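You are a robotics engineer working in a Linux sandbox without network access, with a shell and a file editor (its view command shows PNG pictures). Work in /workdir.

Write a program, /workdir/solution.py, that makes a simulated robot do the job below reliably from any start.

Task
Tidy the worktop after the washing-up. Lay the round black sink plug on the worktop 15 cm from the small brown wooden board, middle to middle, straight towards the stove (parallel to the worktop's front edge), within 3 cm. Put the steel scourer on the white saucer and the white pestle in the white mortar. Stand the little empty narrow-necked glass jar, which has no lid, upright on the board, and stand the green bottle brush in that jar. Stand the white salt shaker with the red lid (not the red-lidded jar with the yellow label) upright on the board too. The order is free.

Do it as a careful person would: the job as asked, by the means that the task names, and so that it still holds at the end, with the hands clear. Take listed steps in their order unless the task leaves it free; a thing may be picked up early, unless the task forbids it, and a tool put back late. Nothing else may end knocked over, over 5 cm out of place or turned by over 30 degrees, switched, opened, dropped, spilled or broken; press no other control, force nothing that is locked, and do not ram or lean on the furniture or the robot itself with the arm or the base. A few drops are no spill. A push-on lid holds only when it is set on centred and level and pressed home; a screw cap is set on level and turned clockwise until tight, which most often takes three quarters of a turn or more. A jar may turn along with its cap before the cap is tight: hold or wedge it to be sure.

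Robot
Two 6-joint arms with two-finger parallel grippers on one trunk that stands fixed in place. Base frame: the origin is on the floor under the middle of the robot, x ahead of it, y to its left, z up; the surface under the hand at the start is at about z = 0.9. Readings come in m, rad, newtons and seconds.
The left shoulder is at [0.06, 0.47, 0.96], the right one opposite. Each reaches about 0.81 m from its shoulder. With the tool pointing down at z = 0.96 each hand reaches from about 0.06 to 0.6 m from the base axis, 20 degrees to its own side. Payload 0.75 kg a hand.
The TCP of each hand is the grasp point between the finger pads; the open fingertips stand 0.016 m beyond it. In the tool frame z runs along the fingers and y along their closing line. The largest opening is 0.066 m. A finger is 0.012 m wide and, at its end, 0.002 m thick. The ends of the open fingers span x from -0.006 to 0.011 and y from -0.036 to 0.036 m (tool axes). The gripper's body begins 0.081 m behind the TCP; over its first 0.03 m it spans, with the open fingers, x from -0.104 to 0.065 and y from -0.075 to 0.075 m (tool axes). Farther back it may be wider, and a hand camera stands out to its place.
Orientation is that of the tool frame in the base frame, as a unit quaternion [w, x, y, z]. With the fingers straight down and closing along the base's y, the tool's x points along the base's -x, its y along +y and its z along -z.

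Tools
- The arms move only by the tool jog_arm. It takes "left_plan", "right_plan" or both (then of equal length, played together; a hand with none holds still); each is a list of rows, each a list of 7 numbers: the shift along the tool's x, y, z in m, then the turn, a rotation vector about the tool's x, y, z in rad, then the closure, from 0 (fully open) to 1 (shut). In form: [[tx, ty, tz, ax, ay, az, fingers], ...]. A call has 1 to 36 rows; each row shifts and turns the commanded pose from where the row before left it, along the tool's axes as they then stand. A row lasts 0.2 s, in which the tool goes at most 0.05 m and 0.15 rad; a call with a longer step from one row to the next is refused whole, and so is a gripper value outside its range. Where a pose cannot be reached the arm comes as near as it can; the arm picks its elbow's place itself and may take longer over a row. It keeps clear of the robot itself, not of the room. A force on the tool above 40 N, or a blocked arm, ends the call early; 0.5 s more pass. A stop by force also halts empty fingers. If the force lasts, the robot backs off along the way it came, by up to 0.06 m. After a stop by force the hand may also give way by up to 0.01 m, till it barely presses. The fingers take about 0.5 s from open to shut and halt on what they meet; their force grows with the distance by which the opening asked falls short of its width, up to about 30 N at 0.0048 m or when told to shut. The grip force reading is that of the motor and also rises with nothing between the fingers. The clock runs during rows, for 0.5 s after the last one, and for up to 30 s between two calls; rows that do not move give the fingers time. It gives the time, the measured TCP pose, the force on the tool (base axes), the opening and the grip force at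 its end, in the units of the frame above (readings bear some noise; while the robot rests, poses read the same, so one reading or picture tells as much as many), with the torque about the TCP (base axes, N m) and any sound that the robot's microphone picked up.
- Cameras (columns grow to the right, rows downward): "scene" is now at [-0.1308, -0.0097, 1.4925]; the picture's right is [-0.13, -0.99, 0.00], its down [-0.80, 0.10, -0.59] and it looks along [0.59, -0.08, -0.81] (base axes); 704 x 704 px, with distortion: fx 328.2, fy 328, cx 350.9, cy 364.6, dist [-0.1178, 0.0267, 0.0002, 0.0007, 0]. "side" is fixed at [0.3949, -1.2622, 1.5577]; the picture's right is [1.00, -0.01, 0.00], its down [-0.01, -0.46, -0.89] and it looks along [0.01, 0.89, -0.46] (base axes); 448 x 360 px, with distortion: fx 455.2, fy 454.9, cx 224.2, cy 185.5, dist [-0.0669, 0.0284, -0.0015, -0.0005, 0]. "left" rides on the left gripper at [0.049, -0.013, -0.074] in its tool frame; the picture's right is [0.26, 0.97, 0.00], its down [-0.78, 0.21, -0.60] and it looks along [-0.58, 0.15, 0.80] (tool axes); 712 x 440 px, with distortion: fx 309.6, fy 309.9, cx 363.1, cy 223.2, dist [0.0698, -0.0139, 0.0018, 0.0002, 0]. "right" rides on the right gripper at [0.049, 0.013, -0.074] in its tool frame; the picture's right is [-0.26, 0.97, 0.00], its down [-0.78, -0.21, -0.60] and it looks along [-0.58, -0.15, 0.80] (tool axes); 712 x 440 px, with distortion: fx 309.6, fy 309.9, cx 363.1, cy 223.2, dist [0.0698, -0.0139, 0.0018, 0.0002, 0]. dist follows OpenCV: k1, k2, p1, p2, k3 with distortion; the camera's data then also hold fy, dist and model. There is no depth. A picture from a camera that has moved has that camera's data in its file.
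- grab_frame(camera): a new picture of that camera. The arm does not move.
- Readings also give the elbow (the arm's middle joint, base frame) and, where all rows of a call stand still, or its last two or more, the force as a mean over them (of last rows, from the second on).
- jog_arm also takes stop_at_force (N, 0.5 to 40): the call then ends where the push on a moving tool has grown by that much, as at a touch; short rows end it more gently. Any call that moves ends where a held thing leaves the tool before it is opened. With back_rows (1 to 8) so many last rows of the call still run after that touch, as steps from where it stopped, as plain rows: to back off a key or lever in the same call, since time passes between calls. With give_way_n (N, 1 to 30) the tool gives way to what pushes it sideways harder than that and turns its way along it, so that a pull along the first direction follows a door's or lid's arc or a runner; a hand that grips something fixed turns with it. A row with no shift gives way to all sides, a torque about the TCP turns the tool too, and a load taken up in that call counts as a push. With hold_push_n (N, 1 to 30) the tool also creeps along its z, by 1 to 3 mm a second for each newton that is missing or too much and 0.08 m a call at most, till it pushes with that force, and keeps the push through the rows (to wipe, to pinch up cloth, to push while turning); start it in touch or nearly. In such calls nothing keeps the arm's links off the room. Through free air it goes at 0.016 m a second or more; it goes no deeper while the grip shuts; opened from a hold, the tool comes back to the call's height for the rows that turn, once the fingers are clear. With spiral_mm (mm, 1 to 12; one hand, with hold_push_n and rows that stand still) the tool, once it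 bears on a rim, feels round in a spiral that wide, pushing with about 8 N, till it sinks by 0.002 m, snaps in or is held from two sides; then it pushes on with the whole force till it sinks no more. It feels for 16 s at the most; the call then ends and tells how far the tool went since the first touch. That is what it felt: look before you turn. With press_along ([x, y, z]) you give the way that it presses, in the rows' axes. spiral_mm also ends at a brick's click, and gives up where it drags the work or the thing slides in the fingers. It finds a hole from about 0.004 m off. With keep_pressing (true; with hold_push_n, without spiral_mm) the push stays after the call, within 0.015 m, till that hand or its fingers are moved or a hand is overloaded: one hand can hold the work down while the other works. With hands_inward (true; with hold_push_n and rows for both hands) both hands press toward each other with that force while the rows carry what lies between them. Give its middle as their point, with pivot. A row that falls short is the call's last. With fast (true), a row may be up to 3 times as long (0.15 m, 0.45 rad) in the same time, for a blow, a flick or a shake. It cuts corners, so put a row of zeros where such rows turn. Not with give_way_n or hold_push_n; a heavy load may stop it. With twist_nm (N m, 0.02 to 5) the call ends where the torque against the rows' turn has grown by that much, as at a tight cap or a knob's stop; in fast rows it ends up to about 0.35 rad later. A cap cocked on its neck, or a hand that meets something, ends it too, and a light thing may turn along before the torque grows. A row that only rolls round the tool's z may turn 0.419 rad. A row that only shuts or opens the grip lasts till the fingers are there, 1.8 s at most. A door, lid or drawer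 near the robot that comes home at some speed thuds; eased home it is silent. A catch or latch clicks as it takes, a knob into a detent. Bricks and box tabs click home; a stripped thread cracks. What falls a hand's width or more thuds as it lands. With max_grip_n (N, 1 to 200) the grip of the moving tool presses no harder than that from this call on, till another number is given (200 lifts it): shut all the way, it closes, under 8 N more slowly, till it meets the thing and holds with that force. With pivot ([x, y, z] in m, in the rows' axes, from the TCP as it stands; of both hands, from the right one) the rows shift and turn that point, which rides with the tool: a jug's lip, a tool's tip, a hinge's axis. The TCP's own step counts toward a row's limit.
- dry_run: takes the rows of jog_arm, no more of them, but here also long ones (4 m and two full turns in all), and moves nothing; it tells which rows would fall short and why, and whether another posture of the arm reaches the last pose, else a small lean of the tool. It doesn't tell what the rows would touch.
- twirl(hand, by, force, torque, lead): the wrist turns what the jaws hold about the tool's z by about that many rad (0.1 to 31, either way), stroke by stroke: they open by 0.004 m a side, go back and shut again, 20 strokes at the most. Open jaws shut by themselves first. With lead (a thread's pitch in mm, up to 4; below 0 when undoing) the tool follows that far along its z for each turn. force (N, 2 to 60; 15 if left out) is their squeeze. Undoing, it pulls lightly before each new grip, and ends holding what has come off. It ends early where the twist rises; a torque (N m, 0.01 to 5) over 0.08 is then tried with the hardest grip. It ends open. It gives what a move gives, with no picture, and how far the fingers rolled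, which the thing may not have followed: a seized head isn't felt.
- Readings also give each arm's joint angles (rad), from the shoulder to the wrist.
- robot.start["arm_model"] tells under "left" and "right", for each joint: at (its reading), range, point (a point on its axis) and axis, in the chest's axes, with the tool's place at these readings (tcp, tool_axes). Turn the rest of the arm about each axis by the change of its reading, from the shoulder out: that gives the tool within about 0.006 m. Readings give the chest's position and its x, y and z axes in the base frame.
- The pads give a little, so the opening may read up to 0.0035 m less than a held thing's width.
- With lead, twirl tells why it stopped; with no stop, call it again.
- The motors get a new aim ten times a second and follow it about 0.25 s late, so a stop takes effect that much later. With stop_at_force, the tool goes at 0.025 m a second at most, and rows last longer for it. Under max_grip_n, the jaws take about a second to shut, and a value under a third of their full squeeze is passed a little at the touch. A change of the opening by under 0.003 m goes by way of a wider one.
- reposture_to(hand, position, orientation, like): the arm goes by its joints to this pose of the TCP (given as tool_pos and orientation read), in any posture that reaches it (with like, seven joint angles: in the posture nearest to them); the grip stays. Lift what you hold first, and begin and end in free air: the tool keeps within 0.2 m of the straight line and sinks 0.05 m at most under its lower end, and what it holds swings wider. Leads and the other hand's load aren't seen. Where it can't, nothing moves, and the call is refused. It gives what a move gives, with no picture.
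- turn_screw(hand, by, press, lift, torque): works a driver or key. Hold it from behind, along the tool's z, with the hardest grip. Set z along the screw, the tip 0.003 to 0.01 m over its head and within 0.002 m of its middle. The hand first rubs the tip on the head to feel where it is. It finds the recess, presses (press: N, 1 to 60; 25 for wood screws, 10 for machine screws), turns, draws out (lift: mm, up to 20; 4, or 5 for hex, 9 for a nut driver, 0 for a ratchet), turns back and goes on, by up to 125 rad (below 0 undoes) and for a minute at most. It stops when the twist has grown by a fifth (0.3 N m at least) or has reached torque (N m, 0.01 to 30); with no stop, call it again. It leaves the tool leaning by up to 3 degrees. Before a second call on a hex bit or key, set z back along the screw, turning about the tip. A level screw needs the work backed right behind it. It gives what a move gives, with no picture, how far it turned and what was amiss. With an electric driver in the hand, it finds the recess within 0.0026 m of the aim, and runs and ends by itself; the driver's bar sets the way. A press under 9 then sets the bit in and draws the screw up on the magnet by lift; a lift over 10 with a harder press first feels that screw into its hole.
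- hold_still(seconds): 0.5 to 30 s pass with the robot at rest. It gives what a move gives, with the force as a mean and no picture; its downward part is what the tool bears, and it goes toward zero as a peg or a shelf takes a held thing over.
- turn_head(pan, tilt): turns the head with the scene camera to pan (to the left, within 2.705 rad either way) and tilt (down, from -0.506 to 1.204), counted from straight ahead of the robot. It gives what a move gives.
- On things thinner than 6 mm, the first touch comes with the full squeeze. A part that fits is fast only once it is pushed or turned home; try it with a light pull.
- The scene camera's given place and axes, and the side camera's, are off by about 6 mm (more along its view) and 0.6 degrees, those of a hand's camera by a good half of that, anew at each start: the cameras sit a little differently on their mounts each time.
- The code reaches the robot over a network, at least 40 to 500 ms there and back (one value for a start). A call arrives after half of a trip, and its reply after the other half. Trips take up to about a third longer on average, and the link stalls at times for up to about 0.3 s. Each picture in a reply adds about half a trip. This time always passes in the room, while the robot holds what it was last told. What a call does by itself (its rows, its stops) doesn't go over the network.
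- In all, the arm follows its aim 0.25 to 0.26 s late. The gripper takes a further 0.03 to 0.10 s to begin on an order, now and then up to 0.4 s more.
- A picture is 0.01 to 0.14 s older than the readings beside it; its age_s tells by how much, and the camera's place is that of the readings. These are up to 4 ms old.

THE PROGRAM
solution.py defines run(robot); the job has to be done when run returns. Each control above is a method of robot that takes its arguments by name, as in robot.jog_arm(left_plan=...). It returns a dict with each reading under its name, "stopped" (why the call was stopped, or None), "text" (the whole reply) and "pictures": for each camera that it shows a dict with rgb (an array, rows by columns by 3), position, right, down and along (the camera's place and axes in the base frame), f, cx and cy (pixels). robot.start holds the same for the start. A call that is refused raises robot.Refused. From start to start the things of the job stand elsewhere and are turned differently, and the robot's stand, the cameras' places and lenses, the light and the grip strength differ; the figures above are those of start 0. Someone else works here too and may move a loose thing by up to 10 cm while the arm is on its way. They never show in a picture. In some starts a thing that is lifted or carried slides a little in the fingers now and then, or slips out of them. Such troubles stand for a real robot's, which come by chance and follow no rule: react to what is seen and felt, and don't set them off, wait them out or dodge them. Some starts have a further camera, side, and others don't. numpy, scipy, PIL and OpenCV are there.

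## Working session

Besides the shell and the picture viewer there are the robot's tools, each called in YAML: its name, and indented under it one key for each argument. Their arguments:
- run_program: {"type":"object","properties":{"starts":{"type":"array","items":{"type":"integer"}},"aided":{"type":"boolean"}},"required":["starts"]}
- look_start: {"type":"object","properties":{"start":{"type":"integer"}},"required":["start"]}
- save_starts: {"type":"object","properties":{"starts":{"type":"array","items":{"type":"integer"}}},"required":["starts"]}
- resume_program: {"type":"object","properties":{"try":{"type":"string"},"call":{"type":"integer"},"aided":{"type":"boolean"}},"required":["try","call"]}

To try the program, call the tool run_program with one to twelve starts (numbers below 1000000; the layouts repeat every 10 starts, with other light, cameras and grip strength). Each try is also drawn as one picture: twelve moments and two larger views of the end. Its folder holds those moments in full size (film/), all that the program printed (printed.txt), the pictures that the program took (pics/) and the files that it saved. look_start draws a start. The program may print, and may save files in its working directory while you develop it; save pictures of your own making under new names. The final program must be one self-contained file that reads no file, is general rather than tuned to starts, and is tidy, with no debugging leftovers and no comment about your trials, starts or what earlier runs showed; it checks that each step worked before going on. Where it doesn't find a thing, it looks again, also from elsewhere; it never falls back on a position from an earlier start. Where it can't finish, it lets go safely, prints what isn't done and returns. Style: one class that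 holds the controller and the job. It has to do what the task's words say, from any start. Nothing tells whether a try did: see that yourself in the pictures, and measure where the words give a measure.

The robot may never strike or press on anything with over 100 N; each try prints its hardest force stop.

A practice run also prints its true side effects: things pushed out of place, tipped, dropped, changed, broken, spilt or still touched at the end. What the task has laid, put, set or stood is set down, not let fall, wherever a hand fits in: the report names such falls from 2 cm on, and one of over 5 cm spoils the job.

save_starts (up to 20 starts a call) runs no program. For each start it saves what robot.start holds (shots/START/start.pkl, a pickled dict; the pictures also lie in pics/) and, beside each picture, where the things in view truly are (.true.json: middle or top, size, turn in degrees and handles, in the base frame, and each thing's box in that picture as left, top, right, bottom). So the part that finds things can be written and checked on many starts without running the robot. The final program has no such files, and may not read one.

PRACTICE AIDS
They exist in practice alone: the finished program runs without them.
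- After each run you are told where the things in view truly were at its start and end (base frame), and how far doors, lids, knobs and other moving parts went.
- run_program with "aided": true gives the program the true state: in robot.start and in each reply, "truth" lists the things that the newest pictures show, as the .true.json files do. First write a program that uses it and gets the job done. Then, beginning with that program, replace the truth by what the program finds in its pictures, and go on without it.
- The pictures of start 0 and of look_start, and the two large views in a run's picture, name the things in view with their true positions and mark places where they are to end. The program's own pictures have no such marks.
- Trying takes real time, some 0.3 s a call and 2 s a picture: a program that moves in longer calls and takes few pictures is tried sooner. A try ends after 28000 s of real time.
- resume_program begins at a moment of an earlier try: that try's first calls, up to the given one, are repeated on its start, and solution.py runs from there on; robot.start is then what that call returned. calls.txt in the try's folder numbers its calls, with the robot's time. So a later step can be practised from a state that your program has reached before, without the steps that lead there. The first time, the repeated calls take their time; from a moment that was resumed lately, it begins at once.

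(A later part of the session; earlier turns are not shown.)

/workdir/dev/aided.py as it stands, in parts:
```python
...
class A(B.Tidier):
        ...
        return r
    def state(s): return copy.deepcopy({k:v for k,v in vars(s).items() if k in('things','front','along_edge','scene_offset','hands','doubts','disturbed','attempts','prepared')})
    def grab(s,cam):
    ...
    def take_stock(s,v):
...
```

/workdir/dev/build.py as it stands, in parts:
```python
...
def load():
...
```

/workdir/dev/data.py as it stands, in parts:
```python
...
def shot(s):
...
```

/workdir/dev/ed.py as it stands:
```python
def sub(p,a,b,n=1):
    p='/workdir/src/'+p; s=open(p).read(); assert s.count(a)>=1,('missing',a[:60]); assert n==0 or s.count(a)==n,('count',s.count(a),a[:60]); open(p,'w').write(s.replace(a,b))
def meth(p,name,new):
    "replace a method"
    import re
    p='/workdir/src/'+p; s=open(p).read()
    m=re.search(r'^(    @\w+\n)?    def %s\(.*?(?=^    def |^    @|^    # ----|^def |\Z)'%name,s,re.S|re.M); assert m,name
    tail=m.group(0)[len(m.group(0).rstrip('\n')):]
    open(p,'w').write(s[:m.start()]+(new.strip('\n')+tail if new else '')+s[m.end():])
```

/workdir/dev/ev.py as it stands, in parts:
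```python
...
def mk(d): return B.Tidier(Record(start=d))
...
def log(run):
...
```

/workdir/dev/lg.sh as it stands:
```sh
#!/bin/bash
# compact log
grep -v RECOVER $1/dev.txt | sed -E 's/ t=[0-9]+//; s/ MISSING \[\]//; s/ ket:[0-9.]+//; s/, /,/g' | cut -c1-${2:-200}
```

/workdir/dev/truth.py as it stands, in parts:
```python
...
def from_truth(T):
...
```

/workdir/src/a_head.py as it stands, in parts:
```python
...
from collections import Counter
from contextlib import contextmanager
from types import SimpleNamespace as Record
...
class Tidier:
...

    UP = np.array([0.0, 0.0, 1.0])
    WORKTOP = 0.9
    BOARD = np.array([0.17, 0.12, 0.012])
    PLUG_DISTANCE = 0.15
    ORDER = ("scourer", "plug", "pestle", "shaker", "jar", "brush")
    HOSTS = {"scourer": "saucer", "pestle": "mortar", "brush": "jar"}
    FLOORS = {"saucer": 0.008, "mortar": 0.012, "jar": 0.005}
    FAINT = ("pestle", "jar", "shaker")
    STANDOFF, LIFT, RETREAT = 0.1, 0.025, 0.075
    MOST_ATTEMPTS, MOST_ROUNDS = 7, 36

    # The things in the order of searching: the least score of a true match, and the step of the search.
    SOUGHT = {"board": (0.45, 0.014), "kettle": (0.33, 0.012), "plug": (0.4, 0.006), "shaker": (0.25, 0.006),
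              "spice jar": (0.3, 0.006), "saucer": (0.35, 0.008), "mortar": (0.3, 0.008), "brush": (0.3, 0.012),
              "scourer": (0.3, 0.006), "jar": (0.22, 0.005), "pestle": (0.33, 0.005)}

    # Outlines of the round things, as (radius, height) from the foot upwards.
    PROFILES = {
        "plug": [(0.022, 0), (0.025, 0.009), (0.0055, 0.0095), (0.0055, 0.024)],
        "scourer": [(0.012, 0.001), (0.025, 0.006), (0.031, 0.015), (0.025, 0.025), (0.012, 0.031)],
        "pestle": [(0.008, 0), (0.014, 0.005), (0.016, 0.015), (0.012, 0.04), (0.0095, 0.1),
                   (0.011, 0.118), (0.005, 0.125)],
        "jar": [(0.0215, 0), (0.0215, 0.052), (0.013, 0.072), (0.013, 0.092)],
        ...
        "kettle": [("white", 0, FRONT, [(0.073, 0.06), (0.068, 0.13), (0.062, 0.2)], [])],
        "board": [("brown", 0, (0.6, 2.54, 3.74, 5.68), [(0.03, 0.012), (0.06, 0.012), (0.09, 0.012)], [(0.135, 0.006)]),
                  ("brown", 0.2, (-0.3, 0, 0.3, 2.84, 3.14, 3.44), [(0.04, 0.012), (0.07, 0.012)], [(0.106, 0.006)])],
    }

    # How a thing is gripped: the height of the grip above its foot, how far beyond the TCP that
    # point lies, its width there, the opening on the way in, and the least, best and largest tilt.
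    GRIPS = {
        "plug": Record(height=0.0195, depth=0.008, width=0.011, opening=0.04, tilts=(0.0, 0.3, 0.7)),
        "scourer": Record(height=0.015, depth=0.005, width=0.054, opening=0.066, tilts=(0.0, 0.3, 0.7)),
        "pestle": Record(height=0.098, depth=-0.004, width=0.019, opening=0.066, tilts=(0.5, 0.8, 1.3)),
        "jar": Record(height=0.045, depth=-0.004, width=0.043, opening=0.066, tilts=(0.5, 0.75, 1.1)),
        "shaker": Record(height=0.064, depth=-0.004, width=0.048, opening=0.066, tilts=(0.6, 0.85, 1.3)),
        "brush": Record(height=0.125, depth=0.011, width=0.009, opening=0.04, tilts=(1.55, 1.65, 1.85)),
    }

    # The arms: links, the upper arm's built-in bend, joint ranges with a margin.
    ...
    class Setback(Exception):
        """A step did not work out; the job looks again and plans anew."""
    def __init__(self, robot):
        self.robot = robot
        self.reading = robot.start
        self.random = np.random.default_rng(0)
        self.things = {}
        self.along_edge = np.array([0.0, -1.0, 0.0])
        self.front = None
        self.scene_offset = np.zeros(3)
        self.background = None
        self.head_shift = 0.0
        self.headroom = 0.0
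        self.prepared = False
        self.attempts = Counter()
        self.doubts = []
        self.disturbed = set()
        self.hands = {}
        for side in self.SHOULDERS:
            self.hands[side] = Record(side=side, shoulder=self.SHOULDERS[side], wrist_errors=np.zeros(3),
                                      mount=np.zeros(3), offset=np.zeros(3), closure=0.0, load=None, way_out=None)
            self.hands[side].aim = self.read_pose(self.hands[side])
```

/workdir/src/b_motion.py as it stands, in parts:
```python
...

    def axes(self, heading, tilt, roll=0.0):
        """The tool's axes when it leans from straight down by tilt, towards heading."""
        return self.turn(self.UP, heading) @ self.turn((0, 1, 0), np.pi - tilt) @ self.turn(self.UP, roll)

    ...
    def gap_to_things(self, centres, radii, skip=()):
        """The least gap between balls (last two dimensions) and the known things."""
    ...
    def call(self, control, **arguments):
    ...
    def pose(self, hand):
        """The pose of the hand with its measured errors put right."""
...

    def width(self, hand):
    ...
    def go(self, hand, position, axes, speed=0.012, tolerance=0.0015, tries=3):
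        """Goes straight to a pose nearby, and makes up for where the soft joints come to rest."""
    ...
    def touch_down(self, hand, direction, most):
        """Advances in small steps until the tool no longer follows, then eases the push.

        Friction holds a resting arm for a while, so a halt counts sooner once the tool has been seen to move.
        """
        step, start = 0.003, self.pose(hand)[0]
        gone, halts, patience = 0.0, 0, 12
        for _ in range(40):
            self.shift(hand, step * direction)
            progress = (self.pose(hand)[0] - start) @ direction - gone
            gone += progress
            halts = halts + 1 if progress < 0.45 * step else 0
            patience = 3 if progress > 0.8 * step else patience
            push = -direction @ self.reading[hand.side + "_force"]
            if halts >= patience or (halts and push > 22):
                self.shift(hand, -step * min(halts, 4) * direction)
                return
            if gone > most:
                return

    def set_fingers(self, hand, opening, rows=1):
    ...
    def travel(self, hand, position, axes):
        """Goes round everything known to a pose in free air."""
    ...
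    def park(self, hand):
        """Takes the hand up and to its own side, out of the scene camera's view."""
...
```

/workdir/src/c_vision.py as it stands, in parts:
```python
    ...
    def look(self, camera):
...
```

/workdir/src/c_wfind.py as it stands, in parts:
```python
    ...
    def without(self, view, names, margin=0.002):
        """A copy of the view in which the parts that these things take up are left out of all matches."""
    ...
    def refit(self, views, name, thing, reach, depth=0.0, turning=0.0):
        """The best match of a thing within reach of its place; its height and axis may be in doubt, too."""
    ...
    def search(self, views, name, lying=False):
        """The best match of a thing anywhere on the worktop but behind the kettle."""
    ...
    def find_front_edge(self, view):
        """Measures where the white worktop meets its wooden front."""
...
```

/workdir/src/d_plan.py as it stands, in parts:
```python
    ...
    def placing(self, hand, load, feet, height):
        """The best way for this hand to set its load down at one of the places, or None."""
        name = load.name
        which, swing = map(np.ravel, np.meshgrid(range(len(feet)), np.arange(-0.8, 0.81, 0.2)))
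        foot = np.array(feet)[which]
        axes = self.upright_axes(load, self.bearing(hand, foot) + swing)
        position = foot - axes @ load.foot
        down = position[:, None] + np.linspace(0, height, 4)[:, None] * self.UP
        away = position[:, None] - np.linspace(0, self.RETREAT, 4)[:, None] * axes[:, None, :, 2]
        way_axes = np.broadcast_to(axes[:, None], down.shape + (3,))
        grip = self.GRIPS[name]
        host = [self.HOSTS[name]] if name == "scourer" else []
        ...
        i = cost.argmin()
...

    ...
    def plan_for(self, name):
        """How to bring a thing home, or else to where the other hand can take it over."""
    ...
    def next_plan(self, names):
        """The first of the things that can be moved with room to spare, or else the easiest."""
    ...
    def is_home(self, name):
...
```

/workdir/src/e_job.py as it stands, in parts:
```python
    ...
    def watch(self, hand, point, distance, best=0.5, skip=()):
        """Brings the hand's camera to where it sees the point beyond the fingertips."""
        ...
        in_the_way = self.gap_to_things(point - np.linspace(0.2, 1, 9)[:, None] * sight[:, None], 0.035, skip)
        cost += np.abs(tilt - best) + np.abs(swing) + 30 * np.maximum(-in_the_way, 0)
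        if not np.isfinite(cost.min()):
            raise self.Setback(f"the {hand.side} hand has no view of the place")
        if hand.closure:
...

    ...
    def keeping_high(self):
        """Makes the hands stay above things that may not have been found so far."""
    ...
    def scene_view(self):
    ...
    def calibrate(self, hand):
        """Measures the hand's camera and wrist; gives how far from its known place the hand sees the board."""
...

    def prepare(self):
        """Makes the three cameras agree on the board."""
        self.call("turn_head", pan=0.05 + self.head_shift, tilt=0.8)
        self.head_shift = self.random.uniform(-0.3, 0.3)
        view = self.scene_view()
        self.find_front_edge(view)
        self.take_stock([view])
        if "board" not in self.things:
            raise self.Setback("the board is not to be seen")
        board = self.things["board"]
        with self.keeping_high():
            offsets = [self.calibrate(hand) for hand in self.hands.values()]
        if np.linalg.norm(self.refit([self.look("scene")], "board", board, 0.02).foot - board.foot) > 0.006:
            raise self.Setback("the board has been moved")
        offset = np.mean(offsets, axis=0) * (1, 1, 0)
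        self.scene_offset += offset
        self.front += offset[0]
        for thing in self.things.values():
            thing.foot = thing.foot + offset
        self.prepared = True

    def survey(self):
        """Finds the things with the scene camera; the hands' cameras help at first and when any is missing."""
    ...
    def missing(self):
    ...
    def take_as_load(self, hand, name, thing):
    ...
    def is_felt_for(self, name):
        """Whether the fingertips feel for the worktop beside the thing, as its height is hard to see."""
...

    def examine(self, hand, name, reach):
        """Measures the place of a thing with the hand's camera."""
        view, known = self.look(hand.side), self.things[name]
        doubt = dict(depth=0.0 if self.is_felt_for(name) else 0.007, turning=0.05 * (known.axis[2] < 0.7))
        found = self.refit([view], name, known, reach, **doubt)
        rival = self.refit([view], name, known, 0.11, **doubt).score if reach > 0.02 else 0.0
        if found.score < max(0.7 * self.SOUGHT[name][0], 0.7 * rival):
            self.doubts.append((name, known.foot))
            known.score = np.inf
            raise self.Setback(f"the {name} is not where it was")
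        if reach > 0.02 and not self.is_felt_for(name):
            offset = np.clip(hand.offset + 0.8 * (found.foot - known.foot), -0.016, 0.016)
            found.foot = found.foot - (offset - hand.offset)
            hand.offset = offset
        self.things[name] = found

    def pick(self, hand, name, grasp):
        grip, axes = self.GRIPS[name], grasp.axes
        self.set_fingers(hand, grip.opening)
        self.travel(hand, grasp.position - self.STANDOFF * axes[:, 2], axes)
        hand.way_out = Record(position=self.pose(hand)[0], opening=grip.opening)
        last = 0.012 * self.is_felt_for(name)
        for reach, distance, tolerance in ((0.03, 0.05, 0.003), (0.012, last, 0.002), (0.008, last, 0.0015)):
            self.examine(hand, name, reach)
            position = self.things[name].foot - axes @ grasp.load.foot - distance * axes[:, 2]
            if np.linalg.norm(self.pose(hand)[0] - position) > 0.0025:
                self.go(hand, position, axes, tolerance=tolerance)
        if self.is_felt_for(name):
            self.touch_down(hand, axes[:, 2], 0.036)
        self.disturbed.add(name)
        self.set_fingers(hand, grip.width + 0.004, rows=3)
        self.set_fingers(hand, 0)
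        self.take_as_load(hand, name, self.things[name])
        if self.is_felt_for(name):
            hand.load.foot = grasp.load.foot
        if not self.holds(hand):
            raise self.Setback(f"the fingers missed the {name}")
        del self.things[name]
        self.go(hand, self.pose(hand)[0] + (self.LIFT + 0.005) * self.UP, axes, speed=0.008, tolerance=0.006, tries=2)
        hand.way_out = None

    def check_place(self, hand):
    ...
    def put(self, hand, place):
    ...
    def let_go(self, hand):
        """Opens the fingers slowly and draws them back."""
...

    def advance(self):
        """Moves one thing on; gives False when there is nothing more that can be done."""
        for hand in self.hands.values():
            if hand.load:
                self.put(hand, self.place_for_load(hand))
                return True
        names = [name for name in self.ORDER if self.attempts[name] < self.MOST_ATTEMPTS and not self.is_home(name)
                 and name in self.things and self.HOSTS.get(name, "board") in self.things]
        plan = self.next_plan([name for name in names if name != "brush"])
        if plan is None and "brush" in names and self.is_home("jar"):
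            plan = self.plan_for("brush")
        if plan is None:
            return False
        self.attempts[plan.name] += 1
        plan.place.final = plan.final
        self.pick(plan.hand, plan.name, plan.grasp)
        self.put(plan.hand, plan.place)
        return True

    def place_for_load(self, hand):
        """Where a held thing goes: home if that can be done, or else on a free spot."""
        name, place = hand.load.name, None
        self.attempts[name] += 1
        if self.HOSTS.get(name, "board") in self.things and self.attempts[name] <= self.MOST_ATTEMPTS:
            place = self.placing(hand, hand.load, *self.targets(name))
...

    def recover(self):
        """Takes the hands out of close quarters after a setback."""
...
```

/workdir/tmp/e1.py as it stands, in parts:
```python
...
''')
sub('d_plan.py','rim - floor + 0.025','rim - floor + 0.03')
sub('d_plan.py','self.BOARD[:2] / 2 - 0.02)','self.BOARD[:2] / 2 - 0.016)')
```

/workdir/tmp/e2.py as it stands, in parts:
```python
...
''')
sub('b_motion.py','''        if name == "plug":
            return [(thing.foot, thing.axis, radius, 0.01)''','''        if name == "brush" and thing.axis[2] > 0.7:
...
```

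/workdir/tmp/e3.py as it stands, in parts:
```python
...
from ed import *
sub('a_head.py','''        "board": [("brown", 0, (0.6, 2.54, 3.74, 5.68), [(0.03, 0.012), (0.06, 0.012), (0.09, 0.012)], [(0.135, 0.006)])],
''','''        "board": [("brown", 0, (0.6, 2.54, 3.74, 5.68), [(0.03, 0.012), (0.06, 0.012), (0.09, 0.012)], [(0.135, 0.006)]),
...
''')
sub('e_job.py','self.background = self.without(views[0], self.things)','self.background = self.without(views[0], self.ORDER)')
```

```bash
cd /workdir; dev/lg.sh runs/010_start2 160 | sed -n '/^271 PICK/,/^288/p'; cat > dev/sm.py <<'EOF'
import sys,re,glob
# one line per pick: examine scores, last in-tool, width, put
for d in sys.argv[1:]:
    print(d); line=''
    for l in open(d+'/dev.txt'):
        l=l.rstrip(); w=l.split()
        if len(w)<3: print('   ',l); continue
        if w[2]=='PICK':
            if line: print(line)
            line='  %s %s %s t%s c%s'%(w[0],w[3],w[4][0],w[6],w[8])
        elif ' examine ' in l:
            m=re.search(r'#(\d+) +examine \w+ (\S+) err (.*) in tool \[(.*)\]',l); e=m[3].replace(' ',''); line+=' |%s%s'%(m[2][1:],e)
            last=[round(float(x)) for x in m[4].split(',')]; line=re.sub(r' <.*?>','',line)+' <%s #%s>'%(str(last).replace(' ','')[1:-1],m[1])
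        elif ' picked ' in l: m=re.search(r'width (\S+) truth \[.*\] (\d+) err',l); line+=' w%.0f/%s'%(1000*float(m[1]),m[2])
        elif w[2]=='PUT': line+=' PUT'+('' if w[4]=='True' else '(relay)')+' c'+w[6]
        elif w[2]=='steps': line+=' n%d,%d'%(l.split('F')[0].count(','),-min(eval(l.split('F')[1])))
        elif ' touch ' in l or ' placed ' in l: m=re.search(r'truth \[.*?, .*?, (.*?)\] (\d+) err(.*)',l); line+=' z%.0f/%s'%(1000*float(m[1])-900,m[2])+m[3].replace(' ','')
        elif ' sight ' in l: line+=' s'
        elif w[2] in('SETBACK','STOP','SOUND') or 'Error' in l: line+='\n      '+l[:170]
    print(line)
EOF
python3 dev/sm.py runs/010_start{1,3,4,5,6}
```

```text
271 PICK plug right tilt 0.30 cost 0.0 [340.3,-196.1,900.0]
274 #62  examine plug 0.86 err [2,-5,0] in tool [-3.6,-3.9,108.8]
277 #63  examine plug 0.83 err [1,-3,0] in tool [0.7,1.6,57.6]
281 #64  examine plug 0.72 err [0,-2,1] in tool [0.4,3.4,7.7]
288 #65   picked width 0.0308 truth [0.326,-0.184,0.932] 7 err [6,-9,-1]
runs/010_start1
  20 scourer l t0.30 c0.0 |.94[7,6,0] |.89[6,5,0] |.85[2,5,0] <4,-3,15 #12> n13,17 w51/15 PUT c0.0 n16,26 z21/14[12,1,-5] z21/2
  81 plug r t0.40 c0.1 |.72[4,3,0] |.71[4,4,0] |.58[3,2,2] <-1,0,10 #20> w11/2 PUT c0.0 n12,20 z12/0[5,1,2] z12/0
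  119 pestle l t0.80 c0.0 |.81[6,3,-1] |.64[12,-1,-3] |.61[5,2,-1] <5,0,-11 #28> w17/1 PUT c0.1 n15,13 z74/6[8,1,1] z54/57
  161 shaker l t0.90 c0.1 |.49[5,4,0] |.62[6,3,-1] |.44[5,3,-1] <1,2,-5 #36> w42/1 PUT c0.0 n11,8 z68/0[6,7,-2] z68/0
  196 jar l t0.80 c0.1 |.64[6,4,0] |.65[4,4,0] |.55[5,4,0] <1,1,-4 #44> w40/1 PUT c0.1 n11,11 z58/0[6,9,0] z58/0
  231 brush r t1.85 c1.7 |.41[7,-6,-3] |.41[7,-8,-3] |.44[7,-11,-3] <-3,-5,24 #52> n3,24 w8/89 PUT c0.5 s s s s n12,12 z112/2[7,5,-2] z112/3
runs/010_start3
  20 scourer l t0.50 c0.4 |.92[-1,6,0] |.84[0,1,0] |.71[5,2,0] <-2,3,17 #12> n9,20
      42 t=71 STOP t: 71.0 | left_tool_pos: [0.474, 0.225, 0.9147] | left_orientation: [0.218, 0.366, 0.902, -0.074] | left_force: [-4.7, 3.1, -0.1] | left_mean force: [-1.95,  w58/10 PUT c0.0 n15,18 z20/10[8,-1,-4] z21/2
  73 plug l t0.50 c0.2 |.77[6,5,-2] |.83[3,4,0] |.68[1,3,1] <0,-2,10 #20> w11/1 PUT c0.0 n10,17 z12/0[1,6,2] z12/0
  112 pestle l t0.80 c0.0 |.72[5,5,0] |.60[3,5,2] |.56[-1,6,4] <2,0,-8 #28> w18/2 PUT c0.1 n10,11 z75/2[1,4,2] z74/0
  149 shaker l t1.00 c1.3 |.51[0,6,0] |.58[2,4,1] |.50[5,2,3] <-4,2,-4 #36> w41/0 PUT c0.2 n7,9 z68/0[9,7,12] z68/0
  184 jar l t0.80 c0.1 |.54[8,8,0] |.56[4,6,1] |.56[-4,10,2] <8,-1,-10 #44> w41/0 PUT c0.0 n10,13 z58/0[-5,11,3] z58/0
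  225 brush r t1.85 c1.9 |.54[9,-3,-3] |.55[7,0,-3] |.54[5,-1,-3] <-1,-4,24 #52> n4,23 w8/88 PUT c0.5 s s s s s s n12,8 z112/2[8,9,-4] z112/0
runs/010_start4
  23 plug r t0.40 c0.1 |.83[-2,2,0] |.76[0,1,1] |.65[0,-1,2] <2,-2,9 #13> w11/3 PUT c0.0 n13,24 z12/0[1,2,-1] z12/0
  67 pestle l t0.90 c0.1 |.61[1,8,0] |.52[-2,12,3] |.52[-4,15,6] <2,0,-8 #21> w16/2 PUT c0.0 n14,12 z75/3[-5,19,3] z74/0
  113 jar r t0.70 c0.1 |.41[4,3,0] |.34[4,2,0] |.31[4,1,2] <1,-2,-6 #29> w40/1 PUT c0.0 n16,21 z58/0[3,-1,0] z58/0
  157 shaker r t1.00 c0.9 |.53[5,3,0] |.57[4,3,0] |.44[3,3,2] <-2,1,-7 #37> w42/1 PUT c0.8 n11,11 z68/0[8,8,10] z68/0
  198 brush r t1.85 c1.4 |.39[-3,23,-3] |.42[-3,14,-3] |.39[-3,19,-3] <5,2,22 #45> n6,23 w8/89 PUT c0.5 s s s s s s n13,14 z112/2[6,-2,-3] z110/12
runs/010_start5
  20 scourer l t0.40 c0.1 |.90[5,-5,0] |.80[8,-3,0] |.57[8,-4,0] <0,0,18 #12> n8,18 w58/8 PUT c0.0 n14,23 z20/9[13,-4,0] z20/10
  70 plug l t0.70 c0.4 |.83[2,-5,0] |.77[1,-3,1] |.53[0,-2,1] <-3,1,12 #20> w11/1 PUT c0.1 n11,13 z12/0[-5,2,0] z12/0
  109 pestle l t0.80 c0.0 |.75[11,-4,1] |.75[8,-2,3] |.66[4,1,5] <2,0,-9 #28> w16/1 PUT c0.1 n10,11 z75/1[5,4,4] z54/58
  146 jar l t0.80 c0.1 |.40[11,-1,1] |.37[20,-1,-1] |.41[16,-3,1] <2,-3,-8 #36> w40/1 PUT c0.0 n12,11 z58/0[15,-5,-1] z58/0
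  186 shaker l t1.10 c1.1 |.56[15,1,0] |.53[14,0,0] |.33[15,1,1] <0,1,-3 #44> w42/2 PUT c0.8 n18,8 z68/1[21,1,-3] z68/0
  231 brush r t1.65 c0.8 |.34[2,-4,-3] |.41[2,-1,-3] |.43[1,3,-3] <3,-2,24 #52> n6,21 w8/89 PUT c0.1 s s s s n12,9 z112/2[5,-5,-1] z112/5
runs/010_start6
  20 scourer l t0.30 c0.0 |.92[5,-5,0] |.94[1,-6,0] |.82[4,-6,0] <-2,3,18 #12> n7,19 w54/9 PUT c0.0 n15,24 z20/9[7,-3,1] z19/14
  73 plug r t0.70 c0.6 |.74[-2,-2,-1] |.73[-1,-4,-1] |.41[-2,-5,0] <2,1,8 #20> w10/2 PUT c0.1 n14,18 z12/0[-2,-5,2] z12/0
  114 pestle l t0.80 c0.0 |.74[2,-1,1] |.68[-2,2,3] |.64[-4,3,5] <2,-1,-6 #28> w17/1 PUT c0.1 n17,12 z75/4[-3,5,3] z74/0
  162 shaker l t0.80 c0.1 |.64[-2,2,1] |.60[-2,1,1] |.50[-2,1,1] <-5,-1,-9 #36> w42/1 PUT c0.0 n13,6 z68/0[-1,0,1] z68/0
  204 jar r t0.60 c0.6 |.65[2,0,1] |.68[2,-1,2] |.67[2,-2,2] <3,0,-6 #44> w42/1 PUT c0.1 n11,13 z58/0[2,-2,0] z58/0
  244 brush r t1.85 c1.4 |.55[-3,-6,-3] |.57[-3,-1,-3] |.55[-3,-12,-3] <-11,-4,26 #52> n7,30 w8/88 PUT c0.5 s s s s s n12,11 z112/1[3,-1,0] z112/5
```

```bash
cd /workdir; python3 dev/ev.py 2 n 010_start2:64,65 010_start1:20,21; grep STOP runs/010_start3/dev.txt | cut -c380-420; grep -n "^4[0-4] " runs/010_start3/calls.txt; python3 - <<'EOF'
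import sys; sys.path.insert(0,'/workdir/dev')
from ev import *
L=log('010_start2')
for i in (62,63,64,65): print(i,L[i][3]['sink plug']['centre'],L[i][3]['sink plug']['tilt'],L[i][2]['right_tool_pos'],L[i][2]['right_force'],L[i][4]['hands']['right'].offset)
EOF
```

```text
ht_tool_pos: [0.2824, -0.4701, 1.2094] | 
40:40 67.7 s jog_arm
41:41 68.6 s jog_arm
42:42 71.0 s jog_arm
43:43 72.1 s jog_arm
44:44 73.6 s jog_arm
62 [0.339, -0.192, 0.912] 0 [0.3122, -0.2127, 1.0216] [-5.5, -6.0, -0.8] [-0.0031  0.009  -0.0026]
63 [0.339, -0.192, 0.912] 0 [0.3287, -0.2019, 0.9734] [0.4, 1.9, 7.4] [-0.0006  0.0062 -0.0011]
64 [0.339, -0.191, 0.912] 1 [0.3396, -0.1905, 0.9266] [7.8, 1.2, 14.6] [-0.0006  0.0062 -0.0011]
65 [0.326, -0.184, 0.932] 7 [0.3294, -0.1875, 0.9464] [3.5, 5.6, -4.6] [-0.0006  0.0062 -0.0011]
```

View /workdir/tmp/s.png

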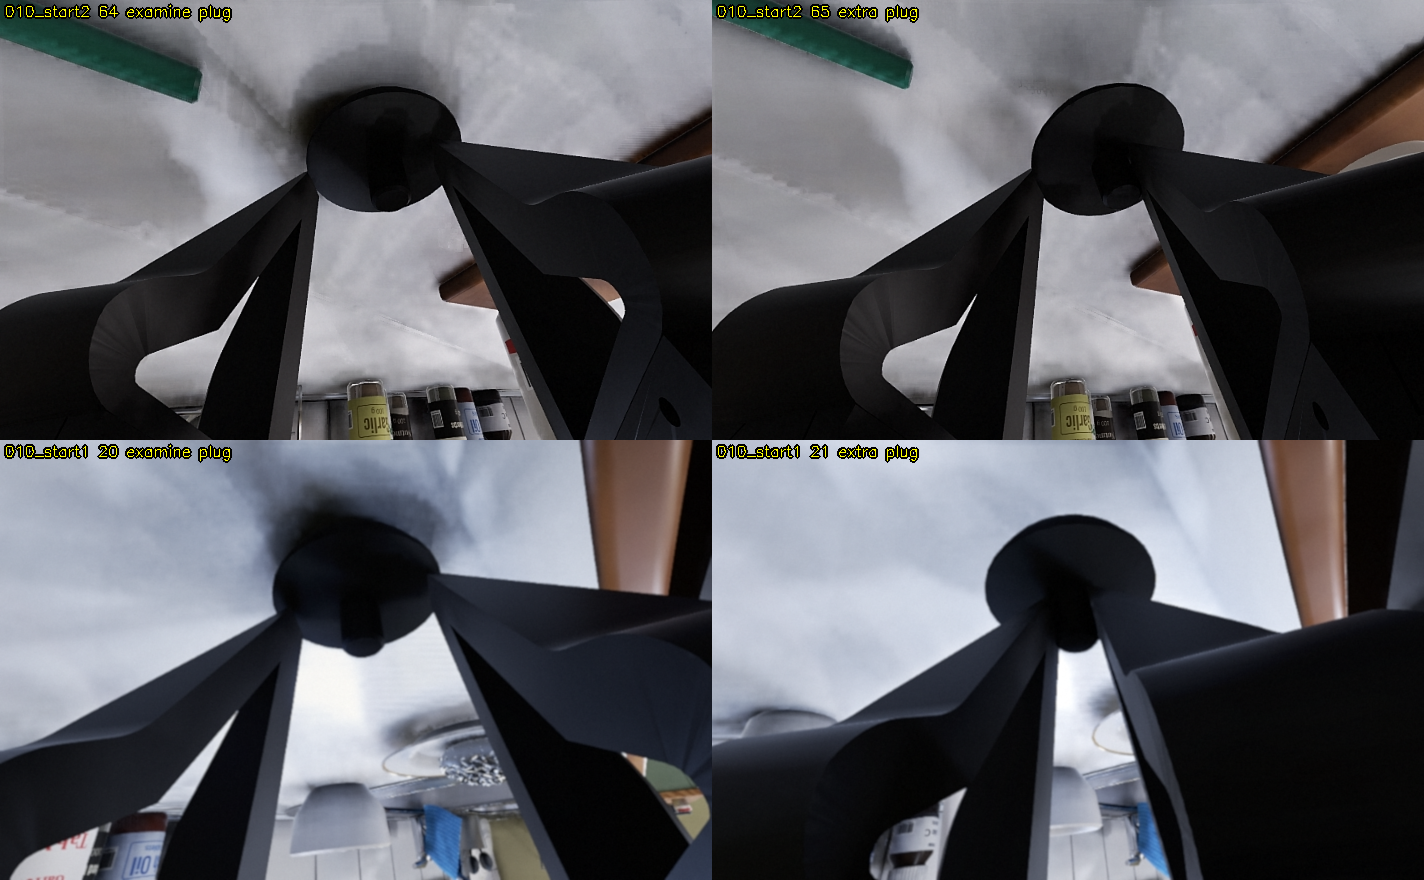

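```bash
cd /workdir; cat > tmp/e5.py <<'EOF'
import sys; sys.path.insert(0,'/workdir/dev')
from ed import *
sub('a_head.py','"plug": Record(height=0.0195, depth=0.008, width=0.011, opening=0.04,','"plug": Record(height=0.0205, depth=0.008, width=0.011, opening=0.03,')
sub('a_head.py','FAINT = ("pestle", "jar", "shaker")','FAINT = ("shaker", "scourer", "jar", "pestle")')
sub('a_head.py','"pestle": (0.33, 0.005)','"pestle": (0.29, 0.005)')
sub('a_head.py','        self.head_shift = 0.0\n','        self.setbacks = 0\n')
sub('b_motion.py','''    def axes(self, heading''','''    def whim(self, count, repeats):
        """Random costs that make a step which is being repeated choose differently."""
        return self.random.random(count) * 0.4 * min(repeats, 3)

    def axes(self, heading''')
sub('d_plan.py','''        cost += np.abs(tilt - best) + np.abs(swing)
''','''        cost += np.abs(tilt - best) + np.abs(swing) + self.whim(len(cost), self.failures[name])
''')
sub('d_plan.py','''        name = load.name
        which,''','''        name = load.name
        if not len(feet):
            return None
        which,''')
sub('a_head.py','self.attempts = Counter()','self.failures = Counter()')
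sub('a_head.py','MOST_ATTEMPTS, MOST_ROUNDS = 7, 36','MOST_FAILURES, MOST_ROUNDS = 5, 40')
sub('e_job.py','''30 * np.maximum(-in_the_way, 0)
''','''30 * np.maximum(-in_the_way, 0)
        cost += self.whim(len(cost), self.failures["view"])
''')
meth('e_job.py','prepare','''
    def prepare(self):
        """Makes the three cameras agree on the board."""
        self.call("turn_head", pan=0.05 + 0.15 * (0, 1, -1)[self.failures["view"] % 3], tilt=0.8)
        view = self.scene_view()
        self.find_front_edge(view)
        self.things.clear()
        self.take_stock([view])
        if "board" not in self.things:
            raise self.Setback("the board is not to be seen")
        board = self.things["board"]
        with self.keeping_high():
            offsets = [self.calibrate(hand) for hand in self.hands.values()]
        if np.linalg.norm(self.refit([self.look("scene")], "board", board, 0.02).foot - board.foot) > 0.006:
            raise self.Setback("the board has been moved")
        offset = np.mean(offsets, axis=0) * (1, 1, 0)
        self.scene_offset += offset
        self.front += offset[0]
        for thing in self.things.values():
            thing.foot = thing.foot + offset
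        self.prepared = True
''')
sub('a_head.py','        self.setbacks = 0\n','        self.busy_with = "view"\n')
meth('e_job.py','survey','''
    def look_out(self, hand, point):
        """A list with the hand's view of the place from above, if it can get one."""
        views = []
        with self.keeping_high():
            try:
                self.watch(hand, point, 0.38)
                views.append(self.look(hand.side))
            except self.Setback as setback:
                print(f"Setback: {setback}.")
        self.park(hand)
        return views

    def survey(self):
        """Finds the things with the scene camera; the hands' cameras help at first and when any is missing."""
        views = [self.scene_view()]
        self.take_stock(views)
        if any(hand.load for hand in self.hands.values()):
            return
        if self.missing():
            self.background = None
        middle = self.things["board"].foot[1] + 0.1 if "board" in self.things else 0.0
        for spots in ((("left", 0.34, middle), ("right", 0.27, middle)),
                      (("left", 0.2, middle + 0.22), ("right", 0.15, middle - 0.3)),
                      (("left", 0.4, middle + 0.15), ("right", 0.38, middle - 0.12))):
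            if self.background:
                break
            for side, depth, y in spots:
                views += self.look_out(self.hands[side], np.array([self.front + depth, y, self.WORKTOP + 0.05]))
            for name in self.FAINT:
                if not self.is_home(name):
                    self.things.pop(name, None)
            self.take_stock(views)
            if not self.missing():
                self.background = self.without(views[0], self.ORDER)
''')
meth('e_job.py','examine','''
    def examine(self, hand, name, reach):
        """Measures the place of a thing with the hand's camera. The first look also sets the hand right."""
        view, known, first = self.look(hand.side), self.things[name], reach > 0.02
        doubt = dict(depth=0.0 if self.is_felt_for(name) else 0.007, turning=0.05 * (known.axis[2] < 0.7))
        least = 0.75 * self.SOUGHT[name][0]
        found = self.refit([view], name, known, reach, **doubt)
        if first or found.score < least:
            others = [other for other in self.things if other in self.ORDER and other != name]
            rival = self.refit([self.without(view, others)], name, known, 0.12, **doubt)
            if 0.7 * rival.score > max(found.score, least) and np.linalg.norm(rival.foot - known.foot) > reach:
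                self.things[name] = Record(foot=rival.foot - (rival.foot - known.foot) * self.UP, axis=rival.axis, score=0.0)
                raise self.Setback(f"the {name} has been moved")
        if found.score < least:
            self.doubts.append((name, known.foot))
            known.score = np.inf
            raise self.Setback(f"the {name} is not where it was")
        if first and not self.is_felt_for(name):
            offset = np.clip(hand.offset + 0.8 * (found.foot - known.foot), -0.016, 0.016)
            found.foot = found.foot - (offset - hand.offset)
            hand.offset = offset
        self.things[name] = found
''')
meth('e_job.py','pick','''
    def pick(self, hand, name, grasp):
        grip, axes = self.GRIPS[name], grasp.axes
        self.set_fingers(hand, grip.opening)
        self.travel(hand, grasp.position - self.STANDOFF * axes[:, 2], axes)
        hand.way_out = Record(position=self.pose(hand)[0], opening=grip.opening)
        stages = {"plug": (0.05, 0.008, 0.0), "scourer": (0.05, 0.012, 0.012), "brush": (0.05, 0.012, 0.012)}
        for reach, distance in zip((0.03, 0.012, 0.008), stages.get(name, (0.05, 0.0, 0.0))):
            self.examine(hand, name, reach)
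            position = self.things[name].foot - axes @ grasp.load.foot - distance * axes[:, 2]
            if np.linalg.norm(self.pose(hand)[0] - position) > 0.0025:
                self.go(hand, position, axes, tolerance=0.0015 + 0.03 * distance)
        if self.is_felt_for(name):
            self.touch_down(hand, axes[:, 2], 0.03)
        self.disturbed.add(name)
        self.set_fingers(hand, grip.width + 0.004, rows=3)
        self.set_fingers(hand, 0)
        if not 0.45 * grip.width < self.width(hand) < grip.width + 0.011:
            raise self.Setback(f"the fingers missed the {name}")
        self.take_as_load(hand, name, self.things.pop(name))
        if self.is_felt_for(name):
            hand.load.foot = grasp.load.foot
        self.go(hand, self.pose(hand)[0] + (self.LIFT + 0.005) * self.UP, axes, speed=0.008, tolerance=0.006, tries=2)
        hand.way_out = None
''')
meth('e_job.py','advance','''
    def advance(self):
        """Moves one thing on; gives False when there is nothing more that can be done."""
        for hand in self.hands.values():
            if hand.load:
                self.busy_with = hand.load.name
                self.put(hand, self.place_for_load(hand))
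                return True
        names = [name for name in self.ORDER if self.failures[name] < self.MOST_FAILURES and not self.is_home(name)
                 and name in self.things and self.HOSTS.get(name, "board") in self.things]
        plan = self.next_plan([name for name in names if name != "brush"])
        if plan is None and "brush" in names and self.is_home("jar"):
            plan = self.plan_for("brush")
        if plan is None:
            self.failures.update(names * 2)
            self.background = None
            return bool(names)
        self.busy_with, plan.place.final = plan.name, plan.final
        self.pick(plan.hand, plan.name, plan.grasp)
        self.put(plan.hand, plan.place)
        return True
''')
sub('e_job.py','''        self.attempts[name] += 1
        if self.HOSTS.get(name, "board") in self.things and self.attempts[name] <= self.MOST_ATTEMPTS:''','''        if self.HOSTS.get(name, "board") in self.things and self.failures[name] < self.MOST_FAILURES:''')
meth('e_job.py','work','''
    def leave(self):
        """Sets down whatever is still held, right where it is if need be, and takes the hands clear."""
        for hand in self.hands.values():
            if hand.load:
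                self.failures[hand.load.name] = self.MOST_FAILURES
                with suppress(self.Setback):
                    self.put(hand, self.place_for_load(hand))
            if hand.load:
                with suppress(self.Setback):
                    self.touch_down(hand, -self.UP, 0.3)
                with suppress(self.Setback):
                    self.let_go(hand)
            with suppress(self.Setback):
                self.park(hand)

    def work(self):
        """Looks round and moves one thing at a time until all is tidy or nothing helps."""
        for _ in range(self.MOST_ROUNDS):
            try:
                self.busy_with = "view"
                if not self.prepared:
                    self.prepare()
                self.survey()
                if not self.advance():
                    break
            except self.Setback as setback:
                print(f"Setback: {setback}.")
                self.failures[self.busy_with] += 1
                with suppress(self.Setback):
                    self.recover()
        self.leave()
        undone = [name for name in self.ORDER if not self.is_home(name)]
        print("Not done: " + ", ".join(undone) + "." if undone else "The worktop is tidy.")
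''')
sub('a_head.py','import contextmanager','import contextmanager, suppress')
sub('b_motion.py','for _ in range(40):','for _ in range(int(most / step) + 24):')
EOF
python3 tmp/e5.py
sed -i "s/s.say('STOP',r\['text'\]\[:400\].replace('\\\\n',' | '))/s.say('STOP',c,r['stopped'])/; s/'attempts'/'failures','background_'/" dev/aided.py; grep -n STOP dev/aided.py; tail -30 src/e_job.py | head -12; cat > dev/plantest.py <<'EOF'
# the planner on layouts in which one thing has been moved
from ev import *
rng=np.random.default_rng(int(sys.argv[1])); bad=0
for k in range(int(sys.argv[2])):
    s=k%10; T={}
    for j in range(s,40,10): d,U=shot(j); T.update(U)
    t=mk(d); t.things,t.front=from_truth(T); what=''
    if len(t.missing()): print(s,'missing',t.missing()); continue
    for _ in range(200):
        n=rng.choice(list(NAMES)); a=rng.uniform(0,6.28); m=rng.uniform(.05,.1)*np.array([np.cos(a),np.sin(a),0]); th=t.things[n]; f=th.foot+m
        r=.085 if n=='board' else np.max(t.PROFILES[n],axis=0)[0]
        P=f+(np.linspace(0,.19,8)[:,None]*th.axis if n=='brush' else 0*m[None])+.005*UP
        if t.gap_to_things(P[None],r,[n])[0]>.005 and t.front+r<P[:,0].min() and P[:,0].max()<t.front+.47-r+.02 and f[1]<t.things['kettle'].foot[1]+.84-r: th.foot=f; what='%s %s'%(n,(m*1000).round()[:2]); break
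    seq=[]
    for i in range(12):
        names=[n for n in t.ORDER if not t.is_home(n)]
        p=t.next_plan([n for n in names if n!='brush'])
        if p is None and 'brush' in names and t.is_home('jar'): p=t.plan_for('brush')
        if p is None: break
        t.things[p.name]=Record(foot=p.place.foot,axis=UP); seq.append('%s%s%s%.0f'%(p.name[:3],p.hand.side[0].upper(),'' if p.final else '>',p.cost))
    if names or max(float(x.lstrip('abcdefghijklmnopqrstuvwxyzLR>')) for x in seq)>4: print(s,what,' '.join(seq),'LEFT' if names else '',names,flush=True)
EOF
cd dev; (timeout 500 python3 plantest.py 1 60 > ../tmp/p1.txt 2>&1 &) ; timeout 500 python3 plantest.py 2 60; sleep 5; cat ../tmp/p1.txt
```

```text
15:        if r.get('stopped'): s.say('STOP',c,r['stopped'])
            if hand.load:
                with suppress(self.Setback):
                    self.touch_down(hand, -self.UP, 0.3)
                with suppress(self.Setback):
                    self.let_go(hand)
            with suppress(self.Setback):
                self.park(hand)

    def work(self):
        """Looks round and moves one thing at a time until all is tidy or nothing helps."""
        for _ in range(self.MOST_ROUNDS):
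            try:
7 mortar [ 21. -84.] scoL0 pluL1 pesL0 jarL0 bruR1 LEFT ['shaker']
7 shaker [-9. 86.] scoL0 pluL1 pesL0 jarL0 shaL5 bruR1  []
```

```bash
cd /workdir; ls; wc -l src/*.py; cat solution.py; cat tmp/p1.txt | tail -20
```

```text
dev
pics
runs
shots
solution.py
src
start0
tmp
  134 src/a_head.py
  308 src/b_motion.py
  277 src/c_vision.py
  193 src/c_wfind.py
   47 src/c_xcalib.py
  155 src/d_plan.py
  329 src/e_job.py
 1443 total
import sys; sys.path.insert(0,'/workdir/dev')
from aided import run
```

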